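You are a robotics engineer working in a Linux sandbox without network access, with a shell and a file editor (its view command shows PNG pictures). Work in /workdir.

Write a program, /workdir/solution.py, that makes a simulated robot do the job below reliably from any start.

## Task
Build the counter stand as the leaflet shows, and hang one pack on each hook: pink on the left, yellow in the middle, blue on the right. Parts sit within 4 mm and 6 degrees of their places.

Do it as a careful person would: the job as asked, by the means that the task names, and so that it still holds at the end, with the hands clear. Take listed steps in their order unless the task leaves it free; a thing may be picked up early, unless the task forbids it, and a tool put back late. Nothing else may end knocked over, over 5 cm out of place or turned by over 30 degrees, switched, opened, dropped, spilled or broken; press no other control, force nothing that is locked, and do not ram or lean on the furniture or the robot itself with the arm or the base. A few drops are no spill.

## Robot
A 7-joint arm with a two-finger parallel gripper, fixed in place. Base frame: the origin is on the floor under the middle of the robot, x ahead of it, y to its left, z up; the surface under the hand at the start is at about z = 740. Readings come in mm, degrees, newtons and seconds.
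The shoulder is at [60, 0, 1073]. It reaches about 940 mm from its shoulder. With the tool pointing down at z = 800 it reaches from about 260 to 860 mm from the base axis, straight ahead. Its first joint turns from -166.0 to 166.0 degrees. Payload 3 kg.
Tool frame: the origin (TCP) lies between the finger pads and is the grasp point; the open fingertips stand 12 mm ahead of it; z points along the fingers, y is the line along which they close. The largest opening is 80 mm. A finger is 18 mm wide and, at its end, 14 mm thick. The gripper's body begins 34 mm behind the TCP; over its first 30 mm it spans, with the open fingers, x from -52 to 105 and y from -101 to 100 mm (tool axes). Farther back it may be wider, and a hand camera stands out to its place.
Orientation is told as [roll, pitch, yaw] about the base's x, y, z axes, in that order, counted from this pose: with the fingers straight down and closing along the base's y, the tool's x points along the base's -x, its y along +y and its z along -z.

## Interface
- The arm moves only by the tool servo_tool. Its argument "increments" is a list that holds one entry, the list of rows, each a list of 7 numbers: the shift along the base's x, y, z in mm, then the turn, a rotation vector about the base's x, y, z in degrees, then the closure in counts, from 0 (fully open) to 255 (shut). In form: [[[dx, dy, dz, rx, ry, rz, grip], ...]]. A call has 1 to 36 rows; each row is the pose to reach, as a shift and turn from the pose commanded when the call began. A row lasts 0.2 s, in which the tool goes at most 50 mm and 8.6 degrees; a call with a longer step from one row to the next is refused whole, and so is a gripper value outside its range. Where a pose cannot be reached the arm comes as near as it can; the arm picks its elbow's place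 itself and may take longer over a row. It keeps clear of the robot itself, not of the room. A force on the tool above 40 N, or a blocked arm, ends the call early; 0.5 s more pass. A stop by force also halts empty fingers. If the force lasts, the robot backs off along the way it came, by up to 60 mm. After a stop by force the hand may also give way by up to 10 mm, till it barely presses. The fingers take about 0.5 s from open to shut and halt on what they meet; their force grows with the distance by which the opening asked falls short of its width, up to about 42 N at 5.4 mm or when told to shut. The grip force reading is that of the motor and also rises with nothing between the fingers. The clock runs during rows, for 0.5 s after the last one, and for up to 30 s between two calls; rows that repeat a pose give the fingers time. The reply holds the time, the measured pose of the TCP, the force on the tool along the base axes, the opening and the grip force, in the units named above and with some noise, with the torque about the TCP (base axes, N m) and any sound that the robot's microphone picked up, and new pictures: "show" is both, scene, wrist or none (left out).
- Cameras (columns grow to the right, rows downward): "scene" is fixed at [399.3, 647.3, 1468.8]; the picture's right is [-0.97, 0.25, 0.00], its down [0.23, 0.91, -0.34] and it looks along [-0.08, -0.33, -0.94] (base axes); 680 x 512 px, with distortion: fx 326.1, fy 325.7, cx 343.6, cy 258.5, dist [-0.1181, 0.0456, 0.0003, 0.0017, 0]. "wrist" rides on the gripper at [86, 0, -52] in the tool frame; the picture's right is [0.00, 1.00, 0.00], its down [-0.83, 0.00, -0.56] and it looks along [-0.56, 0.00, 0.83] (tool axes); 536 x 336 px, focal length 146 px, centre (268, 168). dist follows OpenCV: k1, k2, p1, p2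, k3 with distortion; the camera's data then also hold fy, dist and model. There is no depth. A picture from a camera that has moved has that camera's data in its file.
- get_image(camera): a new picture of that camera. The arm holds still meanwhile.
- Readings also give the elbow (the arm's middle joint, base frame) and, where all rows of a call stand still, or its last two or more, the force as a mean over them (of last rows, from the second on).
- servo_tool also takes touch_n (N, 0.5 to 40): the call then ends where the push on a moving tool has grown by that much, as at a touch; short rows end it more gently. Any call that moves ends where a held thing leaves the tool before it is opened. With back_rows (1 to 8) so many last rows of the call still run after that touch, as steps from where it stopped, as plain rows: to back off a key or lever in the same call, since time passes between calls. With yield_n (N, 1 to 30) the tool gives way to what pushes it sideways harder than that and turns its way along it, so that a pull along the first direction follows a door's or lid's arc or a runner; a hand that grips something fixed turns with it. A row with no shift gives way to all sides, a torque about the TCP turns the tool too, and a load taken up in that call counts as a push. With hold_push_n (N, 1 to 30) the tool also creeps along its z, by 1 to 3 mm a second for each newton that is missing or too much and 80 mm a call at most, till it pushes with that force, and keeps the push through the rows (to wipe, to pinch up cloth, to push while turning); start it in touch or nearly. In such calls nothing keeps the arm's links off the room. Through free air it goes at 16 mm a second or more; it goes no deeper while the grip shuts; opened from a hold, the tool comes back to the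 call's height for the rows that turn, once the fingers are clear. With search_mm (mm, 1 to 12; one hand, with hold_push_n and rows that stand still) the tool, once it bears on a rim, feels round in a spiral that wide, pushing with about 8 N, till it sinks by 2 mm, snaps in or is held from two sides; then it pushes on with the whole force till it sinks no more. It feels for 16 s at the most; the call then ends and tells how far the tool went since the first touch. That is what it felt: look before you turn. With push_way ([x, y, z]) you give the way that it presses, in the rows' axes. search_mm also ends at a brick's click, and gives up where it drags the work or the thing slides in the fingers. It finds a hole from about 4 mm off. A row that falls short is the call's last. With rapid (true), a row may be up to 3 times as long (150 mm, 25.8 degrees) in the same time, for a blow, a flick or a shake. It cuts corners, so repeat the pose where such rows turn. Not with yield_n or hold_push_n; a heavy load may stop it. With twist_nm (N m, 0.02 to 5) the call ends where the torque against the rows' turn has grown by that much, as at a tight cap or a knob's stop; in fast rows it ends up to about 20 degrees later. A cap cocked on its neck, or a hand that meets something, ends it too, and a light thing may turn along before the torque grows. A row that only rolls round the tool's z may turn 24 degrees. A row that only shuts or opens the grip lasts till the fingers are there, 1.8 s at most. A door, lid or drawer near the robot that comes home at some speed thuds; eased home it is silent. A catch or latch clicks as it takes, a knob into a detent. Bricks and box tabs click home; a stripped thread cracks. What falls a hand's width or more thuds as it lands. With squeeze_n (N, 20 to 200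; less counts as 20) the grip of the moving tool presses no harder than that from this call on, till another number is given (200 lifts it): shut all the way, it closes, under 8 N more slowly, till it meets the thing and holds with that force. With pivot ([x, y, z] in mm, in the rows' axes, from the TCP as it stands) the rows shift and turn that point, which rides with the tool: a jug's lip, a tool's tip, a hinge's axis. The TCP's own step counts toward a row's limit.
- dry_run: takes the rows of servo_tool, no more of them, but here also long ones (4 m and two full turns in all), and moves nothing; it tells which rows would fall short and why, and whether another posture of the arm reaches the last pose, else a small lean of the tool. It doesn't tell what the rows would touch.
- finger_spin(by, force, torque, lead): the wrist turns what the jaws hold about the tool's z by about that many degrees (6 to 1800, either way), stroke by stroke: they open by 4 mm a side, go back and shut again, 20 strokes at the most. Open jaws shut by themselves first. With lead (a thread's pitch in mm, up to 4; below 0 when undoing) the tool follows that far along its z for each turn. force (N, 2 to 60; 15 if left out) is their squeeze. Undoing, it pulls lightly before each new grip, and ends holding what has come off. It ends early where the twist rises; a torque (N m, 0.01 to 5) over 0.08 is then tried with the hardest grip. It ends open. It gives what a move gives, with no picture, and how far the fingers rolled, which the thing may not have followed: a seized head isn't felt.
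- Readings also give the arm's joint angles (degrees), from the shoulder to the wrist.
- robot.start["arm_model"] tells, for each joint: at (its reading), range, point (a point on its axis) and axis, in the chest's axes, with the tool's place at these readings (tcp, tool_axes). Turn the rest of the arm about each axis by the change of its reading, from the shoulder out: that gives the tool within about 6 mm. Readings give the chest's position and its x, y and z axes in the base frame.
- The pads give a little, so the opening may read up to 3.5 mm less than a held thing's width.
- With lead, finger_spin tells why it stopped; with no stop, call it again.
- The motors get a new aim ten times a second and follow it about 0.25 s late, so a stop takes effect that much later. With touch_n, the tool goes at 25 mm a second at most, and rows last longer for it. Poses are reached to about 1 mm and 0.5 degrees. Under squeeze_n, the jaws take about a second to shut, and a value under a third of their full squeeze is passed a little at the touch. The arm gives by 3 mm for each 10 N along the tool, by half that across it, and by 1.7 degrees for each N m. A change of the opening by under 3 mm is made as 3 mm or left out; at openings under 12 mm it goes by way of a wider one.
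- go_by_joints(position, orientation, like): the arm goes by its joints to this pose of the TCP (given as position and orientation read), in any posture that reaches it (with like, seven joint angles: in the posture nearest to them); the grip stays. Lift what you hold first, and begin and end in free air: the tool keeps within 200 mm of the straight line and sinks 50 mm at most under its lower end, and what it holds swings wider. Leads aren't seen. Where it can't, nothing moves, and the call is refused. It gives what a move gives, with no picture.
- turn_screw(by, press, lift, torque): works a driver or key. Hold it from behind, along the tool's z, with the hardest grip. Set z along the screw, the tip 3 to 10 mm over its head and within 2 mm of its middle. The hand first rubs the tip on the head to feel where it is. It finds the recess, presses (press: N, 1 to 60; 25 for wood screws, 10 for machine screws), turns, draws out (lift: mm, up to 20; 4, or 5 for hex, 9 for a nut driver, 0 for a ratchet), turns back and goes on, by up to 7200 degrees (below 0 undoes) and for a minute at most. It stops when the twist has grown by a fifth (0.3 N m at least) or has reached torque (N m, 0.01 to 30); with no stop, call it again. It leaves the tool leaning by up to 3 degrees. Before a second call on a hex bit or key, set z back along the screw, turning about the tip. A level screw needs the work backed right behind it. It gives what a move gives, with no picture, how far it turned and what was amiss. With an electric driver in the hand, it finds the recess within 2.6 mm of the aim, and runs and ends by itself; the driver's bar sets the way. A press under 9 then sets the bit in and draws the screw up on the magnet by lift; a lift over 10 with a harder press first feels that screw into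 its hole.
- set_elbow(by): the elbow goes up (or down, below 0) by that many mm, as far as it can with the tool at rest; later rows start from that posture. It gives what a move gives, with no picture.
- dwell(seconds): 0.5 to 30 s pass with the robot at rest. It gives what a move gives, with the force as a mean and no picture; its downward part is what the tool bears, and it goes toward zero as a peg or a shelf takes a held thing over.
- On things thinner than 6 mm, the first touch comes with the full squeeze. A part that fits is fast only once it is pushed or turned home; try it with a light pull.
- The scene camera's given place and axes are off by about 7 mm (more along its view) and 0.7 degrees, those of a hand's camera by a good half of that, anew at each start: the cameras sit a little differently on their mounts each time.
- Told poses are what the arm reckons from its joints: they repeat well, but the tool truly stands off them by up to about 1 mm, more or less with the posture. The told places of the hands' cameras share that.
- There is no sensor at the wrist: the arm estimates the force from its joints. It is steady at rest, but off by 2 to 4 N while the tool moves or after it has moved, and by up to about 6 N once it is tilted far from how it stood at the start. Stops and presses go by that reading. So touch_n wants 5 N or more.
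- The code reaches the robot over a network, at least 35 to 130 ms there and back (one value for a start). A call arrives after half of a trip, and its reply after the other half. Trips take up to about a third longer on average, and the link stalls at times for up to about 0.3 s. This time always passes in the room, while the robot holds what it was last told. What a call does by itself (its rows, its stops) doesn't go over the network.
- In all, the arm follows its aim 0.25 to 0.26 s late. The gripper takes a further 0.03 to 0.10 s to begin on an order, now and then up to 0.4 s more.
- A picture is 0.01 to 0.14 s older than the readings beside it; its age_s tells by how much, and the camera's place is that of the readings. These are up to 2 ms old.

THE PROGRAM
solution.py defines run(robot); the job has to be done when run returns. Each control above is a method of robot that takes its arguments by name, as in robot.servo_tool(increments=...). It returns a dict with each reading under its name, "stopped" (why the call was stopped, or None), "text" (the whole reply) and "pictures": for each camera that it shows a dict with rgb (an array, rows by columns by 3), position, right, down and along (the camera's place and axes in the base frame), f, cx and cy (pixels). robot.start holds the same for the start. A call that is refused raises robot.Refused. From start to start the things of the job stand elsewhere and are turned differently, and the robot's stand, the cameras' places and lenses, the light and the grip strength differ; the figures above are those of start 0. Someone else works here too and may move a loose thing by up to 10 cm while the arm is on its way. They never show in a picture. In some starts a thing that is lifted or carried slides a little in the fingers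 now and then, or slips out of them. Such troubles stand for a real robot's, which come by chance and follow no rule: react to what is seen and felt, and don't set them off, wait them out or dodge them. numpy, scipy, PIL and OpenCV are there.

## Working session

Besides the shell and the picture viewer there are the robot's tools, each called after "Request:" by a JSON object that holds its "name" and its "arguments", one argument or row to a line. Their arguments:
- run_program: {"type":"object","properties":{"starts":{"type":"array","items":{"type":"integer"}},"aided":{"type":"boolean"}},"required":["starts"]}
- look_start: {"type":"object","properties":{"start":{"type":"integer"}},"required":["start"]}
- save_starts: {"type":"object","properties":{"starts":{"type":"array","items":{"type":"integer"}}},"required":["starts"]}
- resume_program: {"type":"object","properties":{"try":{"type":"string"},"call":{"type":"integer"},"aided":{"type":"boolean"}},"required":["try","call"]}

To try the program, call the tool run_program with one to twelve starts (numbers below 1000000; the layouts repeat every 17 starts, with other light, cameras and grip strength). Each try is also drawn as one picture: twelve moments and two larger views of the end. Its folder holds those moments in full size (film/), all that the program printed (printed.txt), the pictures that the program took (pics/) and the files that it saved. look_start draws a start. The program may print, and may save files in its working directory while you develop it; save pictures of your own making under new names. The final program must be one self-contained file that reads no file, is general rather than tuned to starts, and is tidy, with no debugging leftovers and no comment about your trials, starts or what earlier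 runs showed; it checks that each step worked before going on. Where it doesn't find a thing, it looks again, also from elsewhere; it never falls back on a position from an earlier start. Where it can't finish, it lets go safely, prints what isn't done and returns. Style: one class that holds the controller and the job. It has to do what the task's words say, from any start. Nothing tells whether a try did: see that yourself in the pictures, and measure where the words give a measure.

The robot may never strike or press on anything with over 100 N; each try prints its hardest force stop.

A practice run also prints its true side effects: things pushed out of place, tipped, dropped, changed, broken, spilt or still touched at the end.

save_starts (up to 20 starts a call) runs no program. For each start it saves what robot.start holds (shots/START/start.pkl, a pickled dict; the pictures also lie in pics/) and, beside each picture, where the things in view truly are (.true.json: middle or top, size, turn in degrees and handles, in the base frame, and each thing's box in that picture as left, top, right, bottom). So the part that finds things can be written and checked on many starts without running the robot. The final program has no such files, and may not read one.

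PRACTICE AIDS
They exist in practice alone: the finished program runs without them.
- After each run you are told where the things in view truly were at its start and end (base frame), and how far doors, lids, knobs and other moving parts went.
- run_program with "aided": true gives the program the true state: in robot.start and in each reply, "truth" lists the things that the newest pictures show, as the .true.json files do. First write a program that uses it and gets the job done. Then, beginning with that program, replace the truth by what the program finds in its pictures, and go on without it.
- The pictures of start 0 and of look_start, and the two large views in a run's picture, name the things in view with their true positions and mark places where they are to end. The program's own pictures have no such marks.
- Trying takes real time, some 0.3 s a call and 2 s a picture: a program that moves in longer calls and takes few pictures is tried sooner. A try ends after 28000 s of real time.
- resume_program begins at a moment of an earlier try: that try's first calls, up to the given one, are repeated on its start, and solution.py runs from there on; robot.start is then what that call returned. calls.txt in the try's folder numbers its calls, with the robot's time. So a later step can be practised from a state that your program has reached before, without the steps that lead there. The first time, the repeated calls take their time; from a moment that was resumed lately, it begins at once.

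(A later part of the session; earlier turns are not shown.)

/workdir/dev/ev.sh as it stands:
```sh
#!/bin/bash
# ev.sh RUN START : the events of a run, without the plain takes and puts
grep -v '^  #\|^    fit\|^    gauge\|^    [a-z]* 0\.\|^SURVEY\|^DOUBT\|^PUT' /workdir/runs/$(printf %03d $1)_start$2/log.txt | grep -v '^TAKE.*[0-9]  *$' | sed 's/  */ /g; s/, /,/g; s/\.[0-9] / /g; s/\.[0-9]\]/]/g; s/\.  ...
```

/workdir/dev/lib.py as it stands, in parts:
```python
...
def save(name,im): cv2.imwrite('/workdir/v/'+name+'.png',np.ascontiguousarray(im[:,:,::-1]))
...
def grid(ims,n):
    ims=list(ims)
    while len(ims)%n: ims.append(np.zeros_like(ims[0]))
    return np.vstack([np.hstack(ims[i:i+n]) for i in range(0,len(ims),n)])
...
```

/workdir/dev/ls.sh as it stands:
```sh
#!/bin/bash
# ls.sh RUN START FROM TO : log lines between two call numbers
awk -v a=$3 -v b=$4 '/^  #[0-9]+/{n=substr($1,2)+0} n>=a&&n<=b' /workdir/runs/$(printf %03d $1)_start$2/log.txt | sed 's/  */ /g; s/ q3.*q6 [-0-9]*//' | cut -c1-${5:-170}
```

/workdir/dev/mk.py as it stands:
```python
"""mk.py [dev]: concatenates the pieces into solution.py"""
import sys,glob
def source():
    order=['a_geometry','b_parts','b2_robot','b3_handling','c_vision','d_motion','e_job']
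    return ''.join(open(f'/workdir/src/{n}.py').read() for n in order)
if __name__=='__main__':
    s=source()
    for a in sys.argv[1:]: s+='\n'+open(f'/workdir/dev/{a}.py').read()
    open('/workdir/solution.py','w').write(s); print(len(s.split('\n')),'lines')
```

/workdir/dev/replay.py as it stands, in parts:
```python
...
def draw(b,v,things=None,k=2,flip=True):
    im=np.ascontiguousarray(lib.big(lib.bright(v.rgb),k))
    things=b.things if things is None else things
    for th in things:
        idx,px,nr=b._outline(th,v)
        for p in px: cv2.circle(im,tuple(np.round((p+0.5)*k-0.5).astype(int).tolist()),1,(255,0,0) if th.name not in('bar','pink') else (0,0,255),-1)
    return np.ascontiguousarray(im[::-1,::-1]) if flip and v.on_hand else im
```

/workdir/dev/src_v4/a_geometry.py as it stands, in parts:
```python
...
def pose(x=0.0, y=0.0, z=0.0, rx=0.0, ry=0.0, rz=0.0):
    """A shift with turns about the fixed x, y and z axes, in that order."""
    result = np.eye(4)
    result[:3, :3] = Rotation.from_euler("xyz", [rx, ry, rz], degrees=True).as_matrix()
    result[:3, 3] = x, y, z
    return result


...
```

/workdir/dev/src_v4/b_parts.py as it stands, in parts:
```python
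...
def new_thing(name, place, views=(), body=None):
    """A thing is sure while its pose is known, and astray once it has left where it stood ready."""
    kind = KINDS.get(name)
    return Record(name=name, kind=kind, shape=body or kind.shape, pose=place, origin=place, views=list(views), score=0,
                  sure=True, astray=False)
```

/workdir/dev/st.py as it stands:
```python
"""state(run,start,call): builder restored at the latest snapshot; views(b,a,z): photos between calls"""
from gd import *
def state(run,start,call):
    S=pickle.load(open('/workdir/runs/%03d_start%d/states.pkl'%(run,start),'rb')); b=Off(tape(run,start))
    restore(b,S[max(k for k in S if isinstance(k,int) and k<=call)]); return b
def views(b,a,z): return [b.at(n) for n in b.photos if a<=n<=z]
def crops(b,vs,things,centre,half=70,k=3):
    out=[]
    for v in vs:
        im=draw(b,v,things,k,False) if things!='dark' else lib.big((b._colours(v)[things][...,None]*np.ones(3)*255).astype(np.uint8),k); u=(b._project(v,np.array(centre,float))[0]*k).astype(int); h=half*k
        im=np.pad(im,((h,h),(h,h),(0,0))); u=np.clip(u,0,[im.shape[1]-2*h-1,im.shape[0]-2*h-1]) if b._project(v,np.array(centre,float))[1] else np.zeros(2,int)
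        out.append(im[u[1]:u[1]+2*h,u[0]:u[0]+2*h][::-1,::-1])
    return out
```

```bash
cd /workdir/dev; ./ls.sh 22 16 20 104 | cut -c1-230
```

```text
 #20 37s move [-190.4 -230.1 220. -0.1 -10.1 -25. ] F [-0.2, 1.1, 1.0] op 80.1
 #21 photo
 #22 40s move [-190.3 -409.8 219.5 0.2 -10.1 14.9] F [-0.7, 0.6, 0.7] op 80.1
 #23 41s set_elbow [-190.3 -410. 219.6 0.1 -10.1 14.9] F [-0.3, 0.6, 0.4] op 80.1 out of reach, approached as far as the arm can: row 1
 #24 photo
SURVEY frame [524. 382.5 740.9 0. 0. 45. ] eye [ 3.9 1.9 -4.3 -0.2 -0. 0.4]
 leaflet 0.69 [198.4 324.5 1.6 -1. 30.1 -0.9] 
 header 0.53 [-75.1 386. 5.9 0. 1.9 -89.9] 
 strip 0.86 [-79.8 348.5 8.7 -0.2 -7.7 -85.9] 
 bar 0.85 [-78.7 268.8 6.7 -0. 0.4 -89. ] 
 bar 0.75 [ 0. 203.3 -1.1 0. 0.5 -87.3] 
 upright 0.63 [ 65.3 -249.9 8. -0. -0.1 0.6] 
 upright 0.61 [ 64.3 -328.6 7.9 0.2 0.2 5. ] 
 pink 0.77 [-188.5 -320.1 8.4 0. -0.2 0. ] 
 pink 0.76 [-130.1 -400.3 7.9 -0.1 -0. 0.5] 
 yellow 0.73 [-188.7 -400.3 8.5 -0. -0. 0.4] 
 yellow 0.67 [-130.2 -239.4 7.2 -0.1 0.1 -1.1] 
 blue 0.70 [-188.8 -239.5 7.9 0.1 0.1 0.1] 
 blue 0.68 [-131.2 -320.1 9.3 0. 0.1 0.4] 
 hook 0.73 [ -10.2 -225.2 39.5 -0.1 -2. 0.1] 
 hook 0.71 [ -10.2 -265.2 39.5 -0.1 -2. 0.1] 
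 hook 0.67 [ -10.4 -304.9 39.7 0.1 -2. 0.3] 
 hook 0.65 [ -10.5 -344.9 39.6 -0.3 -1.9 0.4] 
 hook 0.62 [ -10.5 -384.8 39.5 0.2 -2. 0.9] 
 hook 0.62 [ -10.1 -425.1 39.1 -0. -2. 0.1] 
TAKE bar [ 0. 203.3 -1.1 0. 0.5 -87.3] tool [ 22. 204.1 23.5 0.5 12. 2.8] w 8.0 roll 0 cost 6.7 
 #25 76s move [ 33.2 204.2 74.3 0.6 12.2 3.1] F [0.0, -0.2, 0.6] op 24.0
 #26 photo
 fit bar 0.90 [ 0.1 204.1 -1.2 -0. 2.6 -87.3] moved [ 0. 0.9 -0.2 2. 0.1 0. ] | truth-est [ 0.2 -1. 0.3] tilt 0
 #27 78s feel [ 30.1 202.8 62.4 2.7 12. 3. ] F [-0.3, 0.6, 0.9] op 24.0
 #28 82s feel [ 23.9 203.6 30. 2.7 12. 3.5] F [0.7, -1.2, 2.0] op 24.0 stopped in row 14: the force on the tool changed by as much as was asked; the commanded pose now li
 #29 85s feel [ 34.5 201.8 80.6 2.7 12. 3.2] F [0.7, 0.0, -0.5] op 24.0
DOUBT bar [ 0.1 204.1 -1.2 -0. 2.6 -87.3]
MISHAP the fingers met something on their way to the bar
LOCATE bar from call 30
 #30 88s move [-97.2 204.2 226.4 -0.4 -20.1 0.1] F [0.4, 0.6, 2.0] op 24.0
 #31 photo
 #32 93s move [ 63.4 203.1 239.1 0.4 20. 0.1] F [-0.4, 0.1, 0.6] op 24.0
 #33 photo
 #34 98s move [ 49.3 119.2 227. -0.3 -20. 119.9] F [0.3, -0.5, -0.4] op 24.0
 #35 99s set_elbow [ 49.3 119.2 227.1 -0.3 -20. 119.9] F [0.2, -0.3, -0.4] op 24.0 out of reach, approached as far as the arm can: row 1
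 #36 photo
 search bar 3 0.89 [0, 204, -1, 0, 1, -87] | truth-est [ 0.3 -1. -0.1] tilt 0 0.30 [-76, 196, 150, -69, 19, 52] 
 #37 104s move [ 31.6 203.2 146.8 0.2 -20. -179.9] F [0.3, -0.9, -0.4] op 24.0
 #38 105s set_elbow [ 31.4 203.5 146.6 0.2 -20. -179.9] F [0.6, -0.5, -0.5] op 24.0 out of reach, approached as far as the arm can: row 1
 #39 photo
 #40 109s move [ 0.5 172. 147.1 -0.2 -20. 89.8] F [-0.9, 0.7, -0.9] op 24.0
 #41 photo
 #42 113s move [ 17.1 203.4 149.6 0.5 -0.1 0.1] F [0.6, -0.4, -1.0] op 24.0
 #43 photo
 #44 116s move [-15.9 230.8 146.2 -0.1 -19.9 -60. ] F [-0.2, 0.3, 1.7] op 24.0
 #45 117s set_elbow [-15.8 230.9 146.4 -0.1 -19.9 -60. ] F [0.6, 1.2, 1.5] op 24.0 out of reach, approached as far as the arm can: row 1
 #46 photo
 search bar 4 0.97 [0, 203, -1, 0, 0, -87] | truth-est [ 0.2 -0.8 -0.2] tilt 0 0.26 [44, 257, 96, 153, -3, -111] 
FOUND bar 0.97 [ 0.1 203.4 -0.8 0. 0.4 -87.3]
 #47 124s move [-150.4 390.5 344.7 -0.4 -0.1 -0.1] F [0.3, 0.2, -0.1] op 24.0
 #48 photo
 #49 126s move [-129.9 129.3 345.3 0.6 0.1 39.9] F [0.3, -0.4, -0.1] op 24.0
 #50 127s set_elbow [-130. 129.1 345.3 0.5 0.2 39.8] F [0.6, -0.5, -0.2] op 24.0 out of reach, approached as far as the arm can: row 1
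 #51 photo
 #52 131s move [-149.5 -109.7 345.3 -0.3 -0.1 -39.8] F [-0.1, 0.2, -0.5] op 24.0
 #53 132s set_elbow [-149.6 -109.8 345.2 -0.3 -0.1 -39.8] F [0.2, -0.4, 0.5] op 24.0 out of reach, approached as far as the arm can: row 1
 #54 photo
 #55 134s move [-170.5 -330.3 345.1 0.1 0.1 -0.3] F [0.2, 0.7, 0.7] op 24.0
 #56 photo
TAKE upright [ 65.3 -249.9 8. -0. -0.1 0.6] tool [ 64.9 -249.8 272. -0. -25.1 0.6] w 20.0 roll 0 cost 0.3 
 #57 137s move [ 43.4 -249.1 319.3 -0.2 -25.1 0.8] F [0.1, 0.9, -0.6] op 44.1
 #58 photo
 fit upright 0.85 [ 65.4 -249.8 7.9 -0. -0.1 1. ] moved [ 0.1 0.1 -0.1 -0. 0. 0.4] | truth-est [-0.5 -0.1 -1.1] tilt 0
 #59 139s feel [ 47.7 -250.4 308.3 -0.2 -25.1 1.3] F [0.1, 1.0, 0.0] op 44.1
 #60 143s feel [ 65.4 -249.7 271.8 0.1 -25.1 0.8] F [0.0, 0.1, 1.2] op 44.1
 #61 144s move [ 65.3 -249.7 271.9 0.1 -25.1 0.8] F [0.1, 0.0, 1.2] op 19.8
 #62 147s feel [ 65.1 -249.7 324. 0.1 -25.1 0.9] F [0.5, 0.0, -3.2] op 19.8
PUT upright [ 0. 140. 14.3 0. 0. 0. ]
 #63 152s move [ 0.6 139.5 336.4 -0.8 -25.1 0.4] F [1.6, -0.9, 0.1] op 19.8
 #64 photo
 gauge upright 0.24 slide [-0.6 -0.5 -1. ] [-0.4 0.5 0. ] | truth-est [ 2.1 -10. -25.8] tilt 5 
 #65 153s feel [ -0.4 140.8 336. -0.3 -25.3 0.2] F [1.8, -0.6, 1.1] op 20.1
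 #66 155s feel [ 0.9 140.5 302.3 -0.4 -25.9 0. ] F [-0.1, 0.3, 1.6] op 20.1 stopped in row 9: the force on the tool changed by as much as was asked; the commanded pose no
 #67 157s move [ -0.7 140.9 335.7 -0. -25.5 -0.2] F [0.7, -0.5, -0.9] op 20.1
 #68 photo
 gauge upright 0.27 slide [-0.1 -0.2 -0. ] [ 0.1 0.3 -0.2] | truth-est [ 2.6 -11.6 -26.1] tilt 5 
 #69 159s feel [ 0.4 140.2 333.8 -0.2 -25.4 -0.1] F [0.8, -0.3, -1.2] op 20.1
 #70 161s feel [ 1. 140.3 302.4 -0.8 -26. -0.2] F [0.8, 0.5, 1.4] op 20.1 stopped in row 9: the force on the tool changed by as much as was asked; the commanded pose now 
 #71 163s move [ -0.5 140.6 335.1 -0.2 -25.7 -0.4] F [1.0, -0.8, -2.4] op 20.1
 #72 photo
 gauge upright 0.25 slide [0.2 0. 0.8] [-0.3 0.1 0.1] | truth-est [ 1.3 -12.4 -25.7] tilt 5 
 #73 164s feel [ 1. 140.9 336.1 -0.4 -26. 0.2] F [0.1, -0.6, -1.5] op 20.1
 #74 167s feel [ 2. 140.4 302.6 -0.9 -26.3 0.1] F [2.2, 0.7, 1.2] op 20.1 stopped in row 9: the force on the tool changed by as much as was asked; the commanded pose now 
 #75 169s move [ 1. 140.9 335.9 -0.3 -25.9 -0.2] F [1.1, -1.5, 0.4] op 20.1
 #76 photo
 gauge upright 0.23 slide [-0.2 0. -0.1] [ 0. 0.6 -0.1] | truth-est [ 2. -12.5 -25.7] tilt 5 
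 #77 170s feel [ -1.4 140.8 335.9 -0.3 -26.5 -0.6] F [0.9, 0.1, -0.1] op 20.1
 #78 172s feel [ -1.5 140.4 302.5 -0.9 -26.7 0. ] F [1.3, -0.7, 2.1] op 20.1 stopped in row 9: the force on the tool changed by as much as was asked; the commanded pose n
 #79 174s move [ -1.9 141.2 337.1 0.1 -26.4 -0.4] F [-1.1, 1.7, 1.7] op 19.8
 #80 photo
 gauge upright 0.26 slide [-0. -0. 0.1] [ 0. 0.2 -0. ] | truth-est [ 2.1 -8.5 -26.8] tilt 3 
 #81 175s feel [ -0.7 143. 336.9 -0.6 -26.8 0. ] F [0.2, 2.0, 4.8] op 19.8
 #82 177s feel [ -0.6 143.1 336.9 -0.4 -26.7 -0.1] F [0.6, 1.5, 1.3] op 19.8 stopped in row 3: the force on the tool changed by as much as was asked; the commanded pose n
 #83 178s move [ 0.2 141.9 336.8 -0.4 -27. -0.5] F [-0.1, 1.8, 3.2] op 19.8
 #84 photo
 gauge upright 0.27 slide [0.4 0.1 1. ] [-0.2 -0.5 0.2] | truth-est [ -1.8 -6.8 -25.3] tilt 2 
 #85 179s feel [ -0.2 139. 337.2 -0.6 -26.6 0.1] F [-0.2, 2.7, 5.1] op 19.8
 #86 180s feel [ -0.2 139. 337.2 -0.9 -26.4 0.2] F [-0.1, 1.0, 2.6] op 19.8 stopped in row 3: the force on the tool changed by as much as was asked; the commanded pose no
 #87 181s move [ -0.2 139.2 337.2 -1. -26.4 0.3] F [-0.1, 0.8, 1.3] op 19.8
 #88 photo
 gauge upright 0.36 slide [-0.2 -0.2 0. ] [ 1.3 -0.2 -0.7] | truth-est [ -2.1 -1. -25.9] tilt 2 
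 #89 183s feel [ -0.8 146.5 336.4 0.3 -25.9 -0.7] F [1.5, 0.7, 0.2] op 19.8
 #90 185s feel [ -0.3 145.3 307.4 0.3 -26. -0.4] F [1.7, 0.0, -0.5] op 19.8 stopped in row 8: the force on the tool changed by as much as was asked; the commanded pose no
 #91 187s move [ -1.3 148.4 337.2 1.3 -25.9 -1. ] F [0.5, 0.1, -1.1] op 19.8
 #92 photo
 gauge upright 0.44 slide [-0.5 0.1 0.1] [ 0.7 0.4 -0.4] | truth-est [ 0.4 -0.2 -25. ] tilt 1 
 #93 188s feel [ -1.1 134.6 337.2 1.4 -26.7 -0.9] F [-0.2, 2.3, -0.1] op 19.8
 #94 190s feel [ -0.2 134.5 337.2 1.3 -26.9 -0.9] F [0.3, 0.7, 0.7] op 19.8 stopped in row 3: the force on the tool changed by as much as was asked; the commanded pose no
 #95 191s move [ -1. 134.4 337.3 1.7 -26.5 -1.4] F [-0.1, 2.4, 0.4] op 19.8
 #96 photo
 gauge upright 0.41 slide [0.4 0.2 0.2] [-0.6 -0.3 0.2] | truth-est [ -2.9 0.3 -24.7] tilt 1 
 #97 192s feel [ -1.2 140.6 337. 0.7 -26.3 -1. ] F [1.1, 0.1, 1.2] op 19.8
 #98 193s feel [ -1. 140.5 336.9 0.8 -26.3 -1. ] F [1.2, 1.3, 1.3] op 19.8 stopped in row 3: the force on the tool changed by as much as was asked; the commanded pose now
 #99 194s move [ -0.9 140.3 336.9 1.3 -25.9 -0.8] F [1.9, 1.2, 0.2] op 19.8
MISHAP the upright did not go into its place
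SETDOWN upright [-207.9 15. 0.1 0.3 0.3 60.3]
 #100 204s move [-206.9 15.9 305.4 1.6 -25.9 59. ] F [-0.5, 0.7, -1.4] op 19.8
 #101 205s set_elbow [-206.9 15.8 304.9 1.6 -25.9 59. ] F [0.6, 0.1, -1.2] op 19.8 out of reach, approached as far as the arm can: row 1
 #102 photo
 gauge upright 0.36 slide [0.7 0. 2.4] [-0.2 0. -0.1] | truth-est [ -1.8 -3.1 -22.9] tilt 1 
 #103 206s feel [-206.8 14.9 307.9 1.1 -26.1 59.2] F [0.8, 0.8, -1.0] op 19.8
 #104 208s feel [-206.7 15.7 289.3 1.1 -26.1 59.2] F [0.8, -0.4, 2.0] op 19.8 stopped in row 6: the force on the tool changed by as much as was asked; the commanded pose 
```

```bash
cd /workdir/dev; cat gd.py | head -60; cat off.py | head -40; ./ls.sh 22 16 104 300 190 | grep -v 'photo\|set_elbow\| move ' | head -90
```

```text
"""data set of first gauges: (builder, view, thing, nominal grip, true slide)"""
from off import *
def nums(s): return [float(x) for x in re.findall(r'-?\d+\.?\d*',s)]
def restore(b,st):
    for k in ('frame','eye','mount','white','table_tint','hand_rim','opening','grip','held_width'): setattr(b,k,st[k])
    b.room=st['room'].astype(float); b.things=[]; b.snags=list(st['snags'])
    for name,P,sure,astray,holder in st['things']:
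        th=new_thing(name,P.copy(),body=HOLDERS[holder] if holder else None); th.sure,th.astray=sure,astray; b.things.append(th)
    for p,i in zip(b.places,st['placed']): p.thing=None if i is None else b.things[i]
    b.held=None if st['held'] is None else b.things[st['held']]
def samples(run,start):
    d='/workdir/runs/%03d_start%d/'%(run,start); t=tape(run,start); S=pickle.load(open(d+'states.pkl','rb')); L=open(d+'log.txt').read().split('\n')
    n=0; cur=None
    for i,l in enumerate(L):
        m=re.match(r'  #(\d+)',l)
        if m: n=int(m.group(1))
        if l.startswith('TAKE'): cur=dict(name=l.split()[1],fit=None,close=None,key=max(k for k in S if isinstance(k,int) and k<=n+1) if n>30 else min(k for k in S if isinstance(k,int)),astray='astray' in l)
        elif cur and l.startswith('    fit') and cur['fit'] is None: cur['fit']=pose(*nums(l[l.index('['):l.index(']')]))
        elif cur and m and cur['close'] is None and t[n][0]=='servo_tool' and t[n][1]['increments'][0][-1][6]==255: cur['close']=n
        elif cur and l.startswith('MISHAP'): cur=None
        elif cur and l.startswith('    gauge'):
            b=Off(t); restore(b,S[cur['key']]); b.reply=t[cur['close']][2]; T=b.tool
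            G=inv(T)@cur['fit']; yaxis=G[:3,:3].T[:,1]; k=np.abs(yaxis).argmax(); a=G[:3,k]*np.sign(yaxis[k])
            G=from_twist(np.r_[0,0,0,np.degrees(np.cross(a,(0,1,0)))])@G
            th=min((x for x in b.things if x.name==cur['name']),key=lambda x:norm(middle_of(x)[:3,3]-(cur['fit']@shifts(x.shape.middle))[:3,3]))
            c0=np.zeros(3) if k==0 or cur['name']!='x' else 0
            G[1,3]-=transform(G,np.array([[0,0,th.shape.middle[2]]]))[0,1]
            slide=None; tr0=t[cur['close']][2].get('truth')
            if tr0 and cur['name'] not in('strip','header'):
                c=(b.frame@cur['fit']@shifts(th.shape.middle))[:3,3]; p0=min((x['centre'] for x in tr0),key=lambda p:norm(p-c)); R0=b._tool_in_robot(b.reply)
            v=b.at(n); b.held=th; b.grip=G; th.pose=b.tool@G
            if tr0 and cur['name'] not in('strip','header'):
                e=transform(b._tool_in_robot(b.reply)@inv(R0),np.array([p0]))[0]; p1=min((x['centre'] for x in t[n][2]['truth']),key=lambda p:norm(p-e)); slide=e[2]-p1[2]
            if not cur['astray']: yield b,v,th,slide,n
            cur=None
if __name__=='__main__':
    out=[]
    for a in sys.argv[1:]:
        run,start=map(int,a.split(':'))
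        for b,v,th,slide,n in samples(run,start):
            out.append(dict(id='%d:%d#%d'%(run,start,n),name=th.name,slide=slide,view=v,tool=b.tool,grip=b.grip,white=b.white,table_tint=b.table_tint))
    pickle.dump(out,open('/tmp/gd.pkl','wb')); print(len(out)); print([(o['id'],o['name'],round(o['slide'],1)) for o in out if o['slide'] is not None and abs(o['slide'])>1.8])
"""offline survey from a tape's photos"""
from replay import *
import re
class Off(StandBuilder):
    def __init__(s,t):
        s.t=t; super().__init__(Replay(t)); s.photos=[n for n,c in enumerate(t) if c[0]=='get_image' and 'wrist' in c[2]['pictures']]
    def at(s,n):
        s.reply=next(s.t[k][2] for k in range(n,-1,-1) if 'position' in s.t[k][2]); return s._view(unpack(s.t[n][2]))
    def _photo(s,camera='wrist'): return s._view(s.robot.start,camera)
    def _look_from(s,goals):
        out=[]
        for g in goals:
            for n in s.photos[:12]:
                s.reply=next(s.t[k][2] for k in range(n,-1,-1) if 'position' in s.t[k][2])
                if norm(s.tool[:3,3]-g[:3,3])<30: out.append(s.at(n)); break
        s.seen=getattr(s,'seen',[])+out
        return out
def surveyed(run,start,fresh=False):
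    import os
    b=Off(tape(run,start)); f=f'/tmp/sv_{run}_{start}.pkl'
    if os.path.exists(f) and not fresh:
        b.__dict__.update(pickle.load(open(f,'rb')))
        for th in b.things:
            if th.name in KINDS: th.kind=KINDS[th.name]; th.shape=th.kind.shape
    else:
        b._survey(); pickle.dump({k:v for k,v in b.__dict__.items() if k in('frame','eye','mount','white','table_tint','hand_rim','room','things','seen')},open(f,'wb'))
    return b
if __name__=='__main__':
    ims=[]
    for a in sys.argv[1:]:
        run,start=map(int,a.split(':')); t=time.time(); b=surveyed(run,start,True)
        print(start,show(b.frame)[2:],'base %.2f %.2f'%(b.things[0].score,b._match(b.things[0],b.seen[:4])),' '.join('%s%.2f/%.2f%s'%(t.name[:2],t.score,b._match(t,b.seen[:4]),'' if t.sure else '?') for t in b.things[1:] if t.name!='holder'),'%.0fs'%(time.time()-t))
 #104 208s feel [-206.7 15.7 289.3 1.1 -26.1 59.2] F [0.8, -0.4, 2.0] op 19.8 stopped in row 6: the force on the tool changed by as much as was asked; the commanded pose now lies on the row'
 #106 213s feel [-218.1 -4.4 335.6 0.8 -25.7 59.4] F [1.1, 0.7, -0.8] op 43.8
DOUBT upright [-207. 16.3 22. 0.2 0.2 60.4]
LOCATE upright from call 107
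 search upright 3 0.55 [-209, 11, 315, -180, 0, 59] | truth-est [ -0.6 -0.7 -31.3] tilt 0 0.28 [-196, 344, 388, 148, -7, 130] 
 search upright 4 0.49 [-210, 11, 315, 180, 0, 59] | truth-est [ -0.2 -0.4 -31.8] tilt 0 0.24 [49, 452, 202, 56, 73, -75] 
 search upright 4 0.48 [-211, 12, 1, 0, 1, 61] | truth-est [ 0.9 -2.6 -2. ] tilt 0 0.23 [17, 751, 354, 150, -29, -17] 
 search upright 4 0.37 [-210, 11, -1, 0, 1, 63] | truth-est [ 0.2 -1.5 -0.2] tilt 0 0.36 [-164, -38, 331, -123, 0, 149] 
 search upright 3 0.48 [-209, 13, 2, 0, 0, 69] | truth-est [-2.5 -1.5 -2.8] tilt 0 0.37 [136, 239, 374, -124, -1, -9] 
 search upright 4 0.57 [-166, 57, 254, -148, 0, 135] | truth-est [2. 6.8 7.5] tilt 0 0.54 [-236, -6, 336, 171, 4, 153] 
 search upright 3 0.49 [-210, 11, 303, -180, 0, 60] | truth-est [ -0. -0.3 -19.9] tilt 0 0.32 [99, -127, 377, 179, -42, 14] 
 search upright 4 0.56 [-208, 16, 21, 0, 0, 68] | truth-est [ -4.1 -3.3 -22. ] tilt 0 0.47 [-73, -17, 163, -93, 24, 76] 
 search upright 3 0.51 [-204, 20, 310, -180, 2, 61] | truth-est [ -2.5 -4.8 -27. ] tilt 0 0.31 [63, 128, 305, -116, 0, -11] 
 search upright 4 0.51 [-216, 9, 21, -1, 0, 143] | truth-est [ 0.1 1.5 -21.8] tilt 0 0.41 [-284, -95, 286, -148, 13, -54] 
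 search upright 3 0.28 [247, -289, 332, 137, -30, 1] 0.25 [244, -378, 334, -111, 0, -14] 
 search upright 0
 search upright 3 0.53 [-211, 13, 0, 0, 0, 59] | truth-est [ 0.4 -1.3 -1.1] tilt 0 0.35 [-149, 68, 324, 147, 0, -45] 
 search upright 4 0.50 [-210, 13, 6, 0, 0, 61] | truth-est [-0.1 -0.7 -6.8] tilt 0 0.36 [137, -12, 183, -177, -61, 9] 
 search upright 3 0.54 [-205, 25, 294, -177, -1, -179] | truth-est [-11.4 -12. -11. ] tilt 0 0.48 [-262, -123, 161, -88, -1, -22] 
 search upright 3 0.26 [-267, -277, 390, -156, -10, -45] 0.20 [253, -546, 206, -69, 1, 20] 
 search upright 4 0.56 [-208, 22, 309, -180, 2, 70] | truth-est [ -1.6 -6.6 -26. ] tilt 0 0.33 [-207, -94, 203, -70, -46, -16] 
FOUND upright 0.49 [-209.9 11.5 315.1 180. -0.1 59.1]
TAKE upright [-209.9 11.5 315.1 180. -0.1 59.1] tool [-204.6 8.6 172.8 -89.9 -89.9 -121. ] w 15.999999999999966 roll 0 cost 6.8 astray
 fit upright 0.61 [-209.9 11.6 315. 180. -0.1 59.1] moved [ 0. 0.1 -0.1 -0. 0. 0.1] | truth-est [ -0.2 -0.4 -31.7] tilt 0
 #243 552s feel [-170.2 -12.1 172.4 -109.9 -89.8 -100.7] F [0.8, -1.2, -0.9] op 39.6
 #244 556s feel [-204.8 8.6 173.4 40.4 -90. 108.6] F [0.9, -1.3, -0.8] op 39.6
 #246 560s feel [-205.2 9. 225.1 40.4 -90. 108.6] F [0.2, -1.3, -3.7] op 15.6
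PUT upright [ 0. 140. 14.3 0. 0. 0. ]
 gauge upright 0.54 slide [-18.3 -0.1 1.1] [-0.1 0.7 -0. ] | truth-est [-0.2 0.9 49.2] tilt 180 SLID
 #250 571s feel [ 0.2 147.1 231.8 -25.3 89.6 64.6] F [0.0, 0.0, -1.2] op 15.6
 #251 574s feel [ -0.1 146.9 169.8 12.8 89. 103.2] F [-0.8, -0.3, -0.7] op 15.6
 #253 578s feel [ -0.8 199.1 171.2 13.6 89. 104. ] F [-0.1, 0.1, 1.1] op 39.6
 fit upright 0.36 [ 0.8 139.7 14.6 0.1 -0.2 0. ] moved [ 0.8 -0.3 0.3 0.1 -0.2 0. ] 
TAKE upright [ 64.3 -328.6 7.9 0.2 0.2 5. ] tool [ 65.2 -329.3 271.9 0.2 -24.8 4.9] w 20.0 roll 0 cost 0.1 
 fit upright 0.83 [ 64.8 -329.5 7.7 0. 0.1 1.4] moved [ 0.5 -0.9 -0.1 -0.1 -0.1 -3.6] | truth-est [ 0.5 -0.1 -0.9] tilt 0
 #257 588s feel [ 48.7 -329.6 307.7 0.4 -25. 1.5] F [-0.1, -0.2, -0.3] op 43.8
 #258 591s feel [ 64.4 -330. 272.3 -0.2 -24.9 1.2] F [0.3, 1.5, 0.7] op 43.8
 #260 596s feel [ 64.4 -329.3 324.3 -0.1 -24.9 1.2] F [0.5, 1.0, -1.1] op 19.8
PUT upright [ 0. -140. 14.3 0. 0. 0. ]
 gauge upright 0.85 slide [-0.5 -0. 0.8] [0. 0.1 0.1] | truth-est [-0.3 -0.3 0. ] tilt 0 
 #263 601s feel [ -0.6 -139.9 337.7 0.1 -25.1 0.3] F [0.5, 0.1, -1.5] op 19.8
 #264 602s feel [ -0.9 -139.7 332.4 0.1 -25.2 0.3] F [0.3, -0.1, 1.9] op 19.8 stopped in row 4: the force on the tool changed by as much as was asked; the commanded pose now lies on the row'
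 gauge upright 0.87 slide [-0.1 -0. 0.1] [0. 0.1 0.1] | truth-est [-0.7 -0. -0.2] tilt 0 
 #267 605s feel [ -1.1 -139.9 337.4 -0. -25.2 -0.2] F [-0.3, 0.5, -1.6] op 19.8
 #268 606s feel [ -1.7 -139.6 332.5 -0.4 -25.1 0.3] F [0.3, 1.0, 0.8] op 19.8 stopped in row 3: the force on the tool changed by as much as was asked; the commanded pose now lies on the row'
 gauge upright 0.86 slide [-0.2 -0. 0.1] [0. 0.2 0. ] | truth-est [-0.2 0.1 -0.5] tilt 0 
 #271 608s feel [ -0. -139.6 337. -0.4 -25.6 0.4] F [1.2, -0.4, -1.5] op 19.8
 #272 610s feel [ -0.3 -139.6 332.5 -0.4 -25.5 0.4] F [0.0, -0.4, 0.8] op 19.8 stopped in row 4: the force on the tool changed by as much as was asked; the commanded pose now lies on the row
 gauge upright 0.87 slide [ 0. -0. -0.1] [0. 0.1 0. ] | truth-est [-0.6 -0.2 -0.1] tilt 0 
 #275 612s feel [ -3.2 -139.4 337.8 0.2 -25.5 0.1] F [-0.3, 0.6, -2.7] op 19.8
 #276 613s feel [ -2.9 -139.3 332.4 0.2 -25.6 0.1] F [0.2, 0.3, 1.1] op 19.8 stopped in row 3: the force on the tool changed by as much as was asked; the commanded pose now lies on the row's
 gauge upright 0.86 slide [-0.1 -0. 0. ] [-0. 0.2 0. ] | truth-est [-0.9 -0.3 -0.5] tilt 0 
 #279 616s feel [ -1.9 -137.1 337.3 -0.3 -25.5 0.3] F [-0.5, -0.1, -1.0] op 19.8
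 #280 617s feel [ -2.1 -137.2 332.6 -0.3 -25.5 0.3] F [0.6, 0.3, 1.9] op 19.8 stopped in row 4: the force on the tool changed by as much as was asked; the commanded pose now lies on the row'
 gauge upright 0.84 slide [ 0. 0. -0.] [-0. 0. 0.] | truth-est [-0.4 -0. -0.4] tilt 0 
 #283 619s feel [ -1.7 -141.3 337.3 0.2 -25.8 -0.2] F [0.4, 0.5, -2.8] op 19.8
 #284 621s feel [ -1.5 -141.1 332.5 0.3 -25.8 -0.3] F [0.1, 0.5, 1.4] op 19.8 stopped in row 3: the force on the tool changed by as much as was asked; the commanded pose now lies on the row'
 gauge upright 0.83 slide [ 0. -0. -0.1] [-0. 0. 0.] | truth-est [-0.7 0.5 -0.4] tilt 0 
 #287 623s feel [ -1.4 -133.7 336.9 -0.3 -25.8 0.5] F [0.5, -1.4, -0.1] op 19.8
 #288 625s feel [ -2.1 -134.1 332.5 -0.3 -25.8 0.5] F [0.4, 1.3, 1.4] op 19.8 stopped in row 4: the force on the tool changed by as much as was asked; the commanded pose now lies on the row'
 gauge upright 0.84 slide [-0.1 0. 0. ] [-0. 0.3 0. ] | truth-est [-0.5 0.2 -0.3] tilt 0 
 #291 627s feel [ -1.2 -146.1 337.4 -0.1 -25.8 0.3] F [0.5, 1.8, -1.7] op 19.8
 #292 629s feel [ -1.5 -145.7 332.5 -0.1 -25.7 0.4] F [1.0, -0.1, 1.0] op 19.8 stopped in row 3: the force on the tool changed by as much as was asked; the commanded pose now lies on the row
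 gauge upright 0.86 slide [ 0.1 -0. -0.1] [-0. -0. -0.] | truth-est [-0.4 -0.2 0. ] tilt 0 
 #295 631s feel [ -2. -139.5 338.1 -0.2 -26.2 -0.2] F [0.6, -0.1, -1.6] op 19.8
 #296 633s feel [ -1.5 -139.7 332.4 -0.2 -26.2 -0.2] F [0.7, 0.8, 1.2] op 19.8 stopped in row 4: the force on the tool changed by as much as was asked; the commanded pose now lies on the row
MISHAP the upright did not go into its place
SETDOWN upright [ -0.3 281.2 309.4 90.1 -0.2 0. ]
 gauge upright 0.83 slide [ 0.2 0. -0.1] [ 0. 0. -0.1] | truth-est [-0.2 0.7 0.4] tilt 90 
 #300 650s feel [ -1.4 16.4 349.5 90.3 -0.4 -26.4] F [1.0, 0.2, -2.1] op 19.8
```

```bash
cd /workdir/dev; cat lib.py | head -40; grep -n "def draw" -A12 replay.py; ./ls.sh 22 16 107 126 150 | grep -v set_elbow
```

```text
import pickle, json, cv2, numpy as np
def load_start(i): return pickle.load(open(f'/workdir/shots/{i}/start.pkl','rb'))
def load_pic(path):
    c=json.load(open(path.replace('.png','.json')))
    c={k:(np.array(v,float) if isinstance(v,list) else v) for k,v in c.items()}
    c['rgb']=cv2.imread(path)[:,:,::-1].copy()
    return c
def K(c): return np.array([[c['f'],0,c['cx']],[0,c.get('fy',c['f']),c['cy']],[0,0,1.]])
def Rc(c): return np.array([c['right'],c['down'],c['along']],float)
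def proj(c,P):
    P=np.asarray(P,float); q=(P-c['position'])@Rc(c).T
    x=q[...,0]/q[...,2]; y=q[...,1]/q[...,2]
    if 'dist' in c:
        k1,k2,p1,p2,k3=c['dist']; r2=x*x+y*y; g=1+k1*r2+k2*r2*r2+k3*r2**3
        x,y=x*g+2*p1*x*y+p2*(r2+2*x*x), y*g+p1*(r2+2*y*y)+2*p2*x*y
    return np.stack([c['f']*x+c['cx'],c.get('fy',c['f'])*y+c['cy']],-1)
def ray(c,uv):
    uv=np.asarray(uv,float).reshape(-1,1,2)
    n=cv2.undistortPoints(uv,K(c),np.array(c.get('dist',np.zeros(5)),float)).reshape(-1,2)
    d=np.c_[n,np.ones(len(n))]@Rc(c)
    return d/np.linalg.norm(d,axis=1,keepdims=True)
def onz(c,uv,z):
    d=ray(c,uv); return c['position']+d*((z-c['position'][2])/d[:,2])[:,None]
def onplane(c,uv,axis,v):
    d=ray(c,uv); return c['position']+d*((v-c['position'][axis])/d[:,axis])[:,None]
def tri(obs):
    A=np.zeros((3,3));b=np.zeros(3)
    for c,uv in obs:
        d=ray(c,uv)[0];M=np.eye(3)-np.outer(d,d);A+=M;b+=M@c['position']
    return np.linalg.solve(A,b)
def ortho(c,o,ex,ey,w,h,s=1.0,interp=cv2.INTER_CUBIC):
    u,v=np.meshgrid(np.arange(int(w*s))/s,np.arange(int(h*s))/s)
    P=np.asarray(o,float)+u[...,None]*np.asarray(ex,float)+v[...,None]*np.asarray(ey,float)
    uv=proj(c,P).astype(np.float32)
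    return cv2.remap(c['rgb'],uv[...,0],uv[...,1],interp)
def save(name,im): cv2.imwrite('/workdir/v/'+name+'.png',np.ascontiguousarray(im[:,:,::-1]))
def big(im,k): return cv2.resize(im,None,fx=k,fy=k,interpolation=cv2.INTER_CUBIC)
def grid(ims,n):
    ims=list(ims)
    while len(ims)%n: ims.append(np.zeros_like(ims[0]))
32:def draw(b,v,things=None,k=2,flip=True):
33-    im=np.ascontiguousarray(lib.big(lib.bright(v.rgb),k))
34-    things=b.things if things is None else things
35-    for th in things:
36-        idx,px,nr=b._outline(th,v)
37-        for p in px: cv2.circle(im,tuple(np.round((p+0.5)*k-0.5).astype(int).tolist()),1,(255,0,0) if th.name not in('bar','pink') else (0,0,255),-1)
38-    return np.ascontiguousarray(im[::-1,::-1]) if flip and v.on_hand else im
 #107 219s move [-69.2 10.2 408.1 0. -20.3 179.6] F [-0.5, -0.9, -0.1] op 43.8
 #108 photo
 #109 222s move [-209.2 -127.8 408.5 -0.2 -20. 90.3] F [0.7, 1.1, -0.5] op 43.8
 #111 photo
 #112 228s move [-249.2 11.1 440.6 -0. -0.1 -0.3] F [-0.1, 0.2, 0.4] op 43.8
 #114 photo
 search upright 3 0.55 [-209, 11, 315, -180, 0, 59] | truth-est [ -0.6 -0.7 -31.3] tilt 0 0.28 [-196, 344, 388, 148, -7, 130] 
 #115 239s move [-189.4 7.2 383.3 5.7 -16.5 157.9] F [0.2, -1.1, 1.3] op 43.8
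 #116 241s move [-184. 6.2 305.8 -0.1 -20.2 179.8] F [-0.4, 0.0, 0.3] op 43.8
 #117 photo
 #118 245s move [-198.4 -17.7 304.6 -0.1 -19.9 119.9] F [1.2, -0.2, 0.2] op 43.8
 #119 photo
 #120 248s move [-227. -18. 306.1 0.1 -20.1 59.9] F [0.3, 0.8, 0.4] op 43.8
 #121 photo
 #122 253s move [-149.2 6.2 292. 0.4 20.1 0.2] F [-0.7, -0.6, 0.9] op 43.8
 #123 photo
 search upright 4 0.49 [-210, 11, 315, 180, 0, 59] | truth-est [ -0.2 -0.4 -31.8] tilt 0 0.24 [49, 452, 202, 56, 73, -75] 
 #124 263s move [-118.7 386.6 399.7 -0.3 -20.2 149.8] F [0.6, -0.5, -0.3] op 43.8
 #125 photo
 #126 269s move [-88.3 429.8 386.5 0.3 20.2 29.9] F [-0.1, 0.4, 0.1] op 43.8
```

```bash
cd /workdir/dev; ./py <<'E'
from st import *
b=state(22,16,107)
t=new_thing('upright',pose(-210,11.3,0,rz=60))
vs=views(b,108,123)
ims=[draw(b,v,[t],1) for v in vs]
b2=state(22,16,57); v=b2.at(64); ims.append(draw(b2,v,[],1)); v=b2.at(263-1); ims.append(draw(b2,v,[],1))
lib.save('a',lib.grid(ims,3))
E
```

```text
(no output)
```

View /workdir/v/a.png

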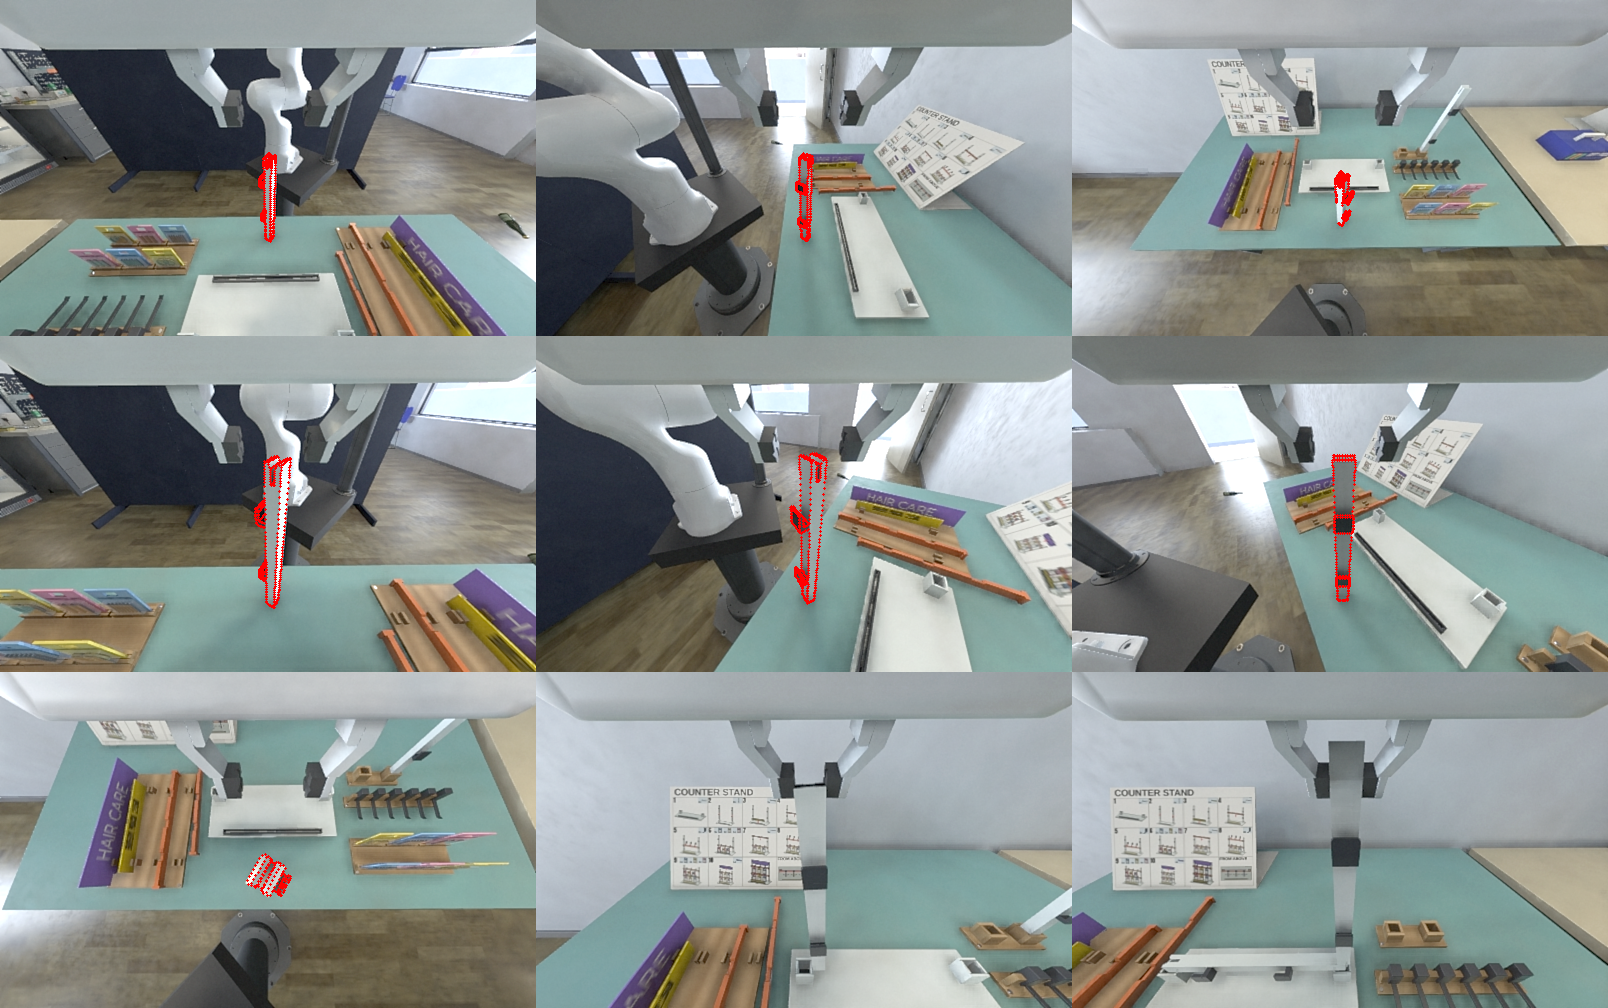

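```bash
cd /workdir/dev; ./ev.sh 22 8 150 | grep -v '^ search\|^LOCATE' | head -70; echo ------; ./ev.sh 22 6 150 | grep -v '^ search\|^LOCATE' | uniq -c | head -50
```

```text
DROP hook [-114 85 284 0 -1 0]
MISHAP the hook slipped out of the fingers
FOUND hook 0.60 [-262 44 12 -176 64 144]
TAKE hook [-262 44 12 -176 64 144] tool [-257 42 59 1 -25 140] w 8 roll 0 cost 25 astray
MISHAP the fingers missed the hook
FOUND hook 0.72 [-261 44 12 -175 67 145]
TAKE hook [-261 44 12 -175 67 145] tool [-257 41 19 -2 44 -41] w 17 roll 0 cost 30 astray
SETDOWN hook [2 139 305 -119 89 61]
FOUND hook 0.69 [-4 153 305 -49 -84 89]
TAKE hook [-4 153 305 -49 -84 89] tool [-2 149 306 -41 84 -90] w 36 roll 0 cost 21 astray
SETDOWN hook [2 144 306 -90 0 90]
DROP hook [2 146 389 -85 -4 91]
MISHAP the hook slipped out of the fingers
FOUND hook 0.69 [107 82 7 90 0 99]
TAKE hook [107 82 7 90 0 99] tool [99 39 19 0 -22 99] w 2 roll 0 cost 33 astray
SETDOWN hook [-213 10 7 0 90 0]
FOUND hook 0.78 [-213 11 6 -4 89 -4]
TAKE hook [-213 11 6 -4 89 -4] tool [-219 11 48 0 44 0] w 8 roll 0 cost 18 astray
DROP hook [-53 0 219 0 0 0]
MISHAP the hook slipped out of the fingers
FOUND hook 0.67 [74 58 7 89 0 -67]
DRAG hook [74 58 7 89 0 -67] tool [75 56 31 0 45 -60] by [39 -22] strain 16 cost 9 
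NOWAY [131 79 96 0 20 0] [175 55 115 0 20 -60]
NOWAY [-149 0 400 0 0 0] [175 55 115 0 20 -60]
NOTFOUND hook 0.78 [-12 85 123 0 -3 0]
DROP hook [-64 1 229 1 0 -1]
MISHAP the hook slipped out of the fingers
FOUND hook 0.75 [28 3 21 -91 0 -179]
TAKE hook [28 3 21 -91 0 -179] tool [30 2 33 1 45 1] w 36 roll 0 cost 31 astray
SETDOWN hook [4 142 306 -90 0 60]
FOUND hook 0.87 [4 141 306 -90 0 59]
TAKE hook [4 141 306 -90 0 59] tool [-7 148 311 -141 89 8] w 15 roll 0 cost 4 astray
real 2248 cpu 572
------
      1 FOUND blue 0.83 [-131 -319 8 0 0 0]
      1 SETDOWN bar [-210 10 0 0 0 0]
      1 FOUND bar 0.80 [-210 10 0 0 1 0]
      1 TAKE bar [-210 10 0 0 1 0] tool [-209 -11 23 -1 12 -90] w 8 roll 0 cost 3 astray
      1 DROP hook [-10 -305 77 0 -1 0]
      1 MISHAP the hook slipped out of the fingers
      1 FOUND hook 0.93 [-10 -306 40 0 -2 0]
      1 TAKE hook [-10 -306 40 0 -2 0] tool [-11 -306 54 2 -18 -91] w 15 roll 0 cost 1 astray
      1 DROP hook [-114 -118 285 0 -2 0]
      1 MISHAP the hook slipped out of the fingers
      1 FOUND hook 0.77 [-179 -89 8 -90 0 -74]
      1 TAKE hook [-179 -89 8 -90 0 -74] tool [-169 -86 19 0 11 15] w 15 roll 0 cost 25 astray
      1 SETDOWN hook [5 143 307 -89 0 60]
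      1 FOUND hook 0.88 [6 143 307 -89 0 60]
      1 TAKE hook [6 143 307 -89 0 60] tool [-5 150 312 26 89 176] w 15 roll 0 cost 3 astray
      1 TAKE blue [-131 -319 8 0 0 0] tool [-131 -299 101 0 0 90] w 2 roll 0 cost 8 astray
      1 DROP hook [-115 -254 287 0 -1 0]
      1 MISHAP the hook slipped out of the fingers
      1 FOUND hook 0.71 [-63 -238 7 8 89 9]
      1 TAKE hook [-63 -238 7 8 89 9] tool [-79 -238 52 0 0 1] w 8 roll 0 cost 18 astray
      1 DROP hook [-91 -237 234 8 89 10]
      1 MISHAP the hook slipped out of the fingers
      1 FOUND hook 0.65 [-59 -234 6 -10 89 -14]
    115 MISHAP the arm was stopped on its way
      1 real 1636 cpu 366
```

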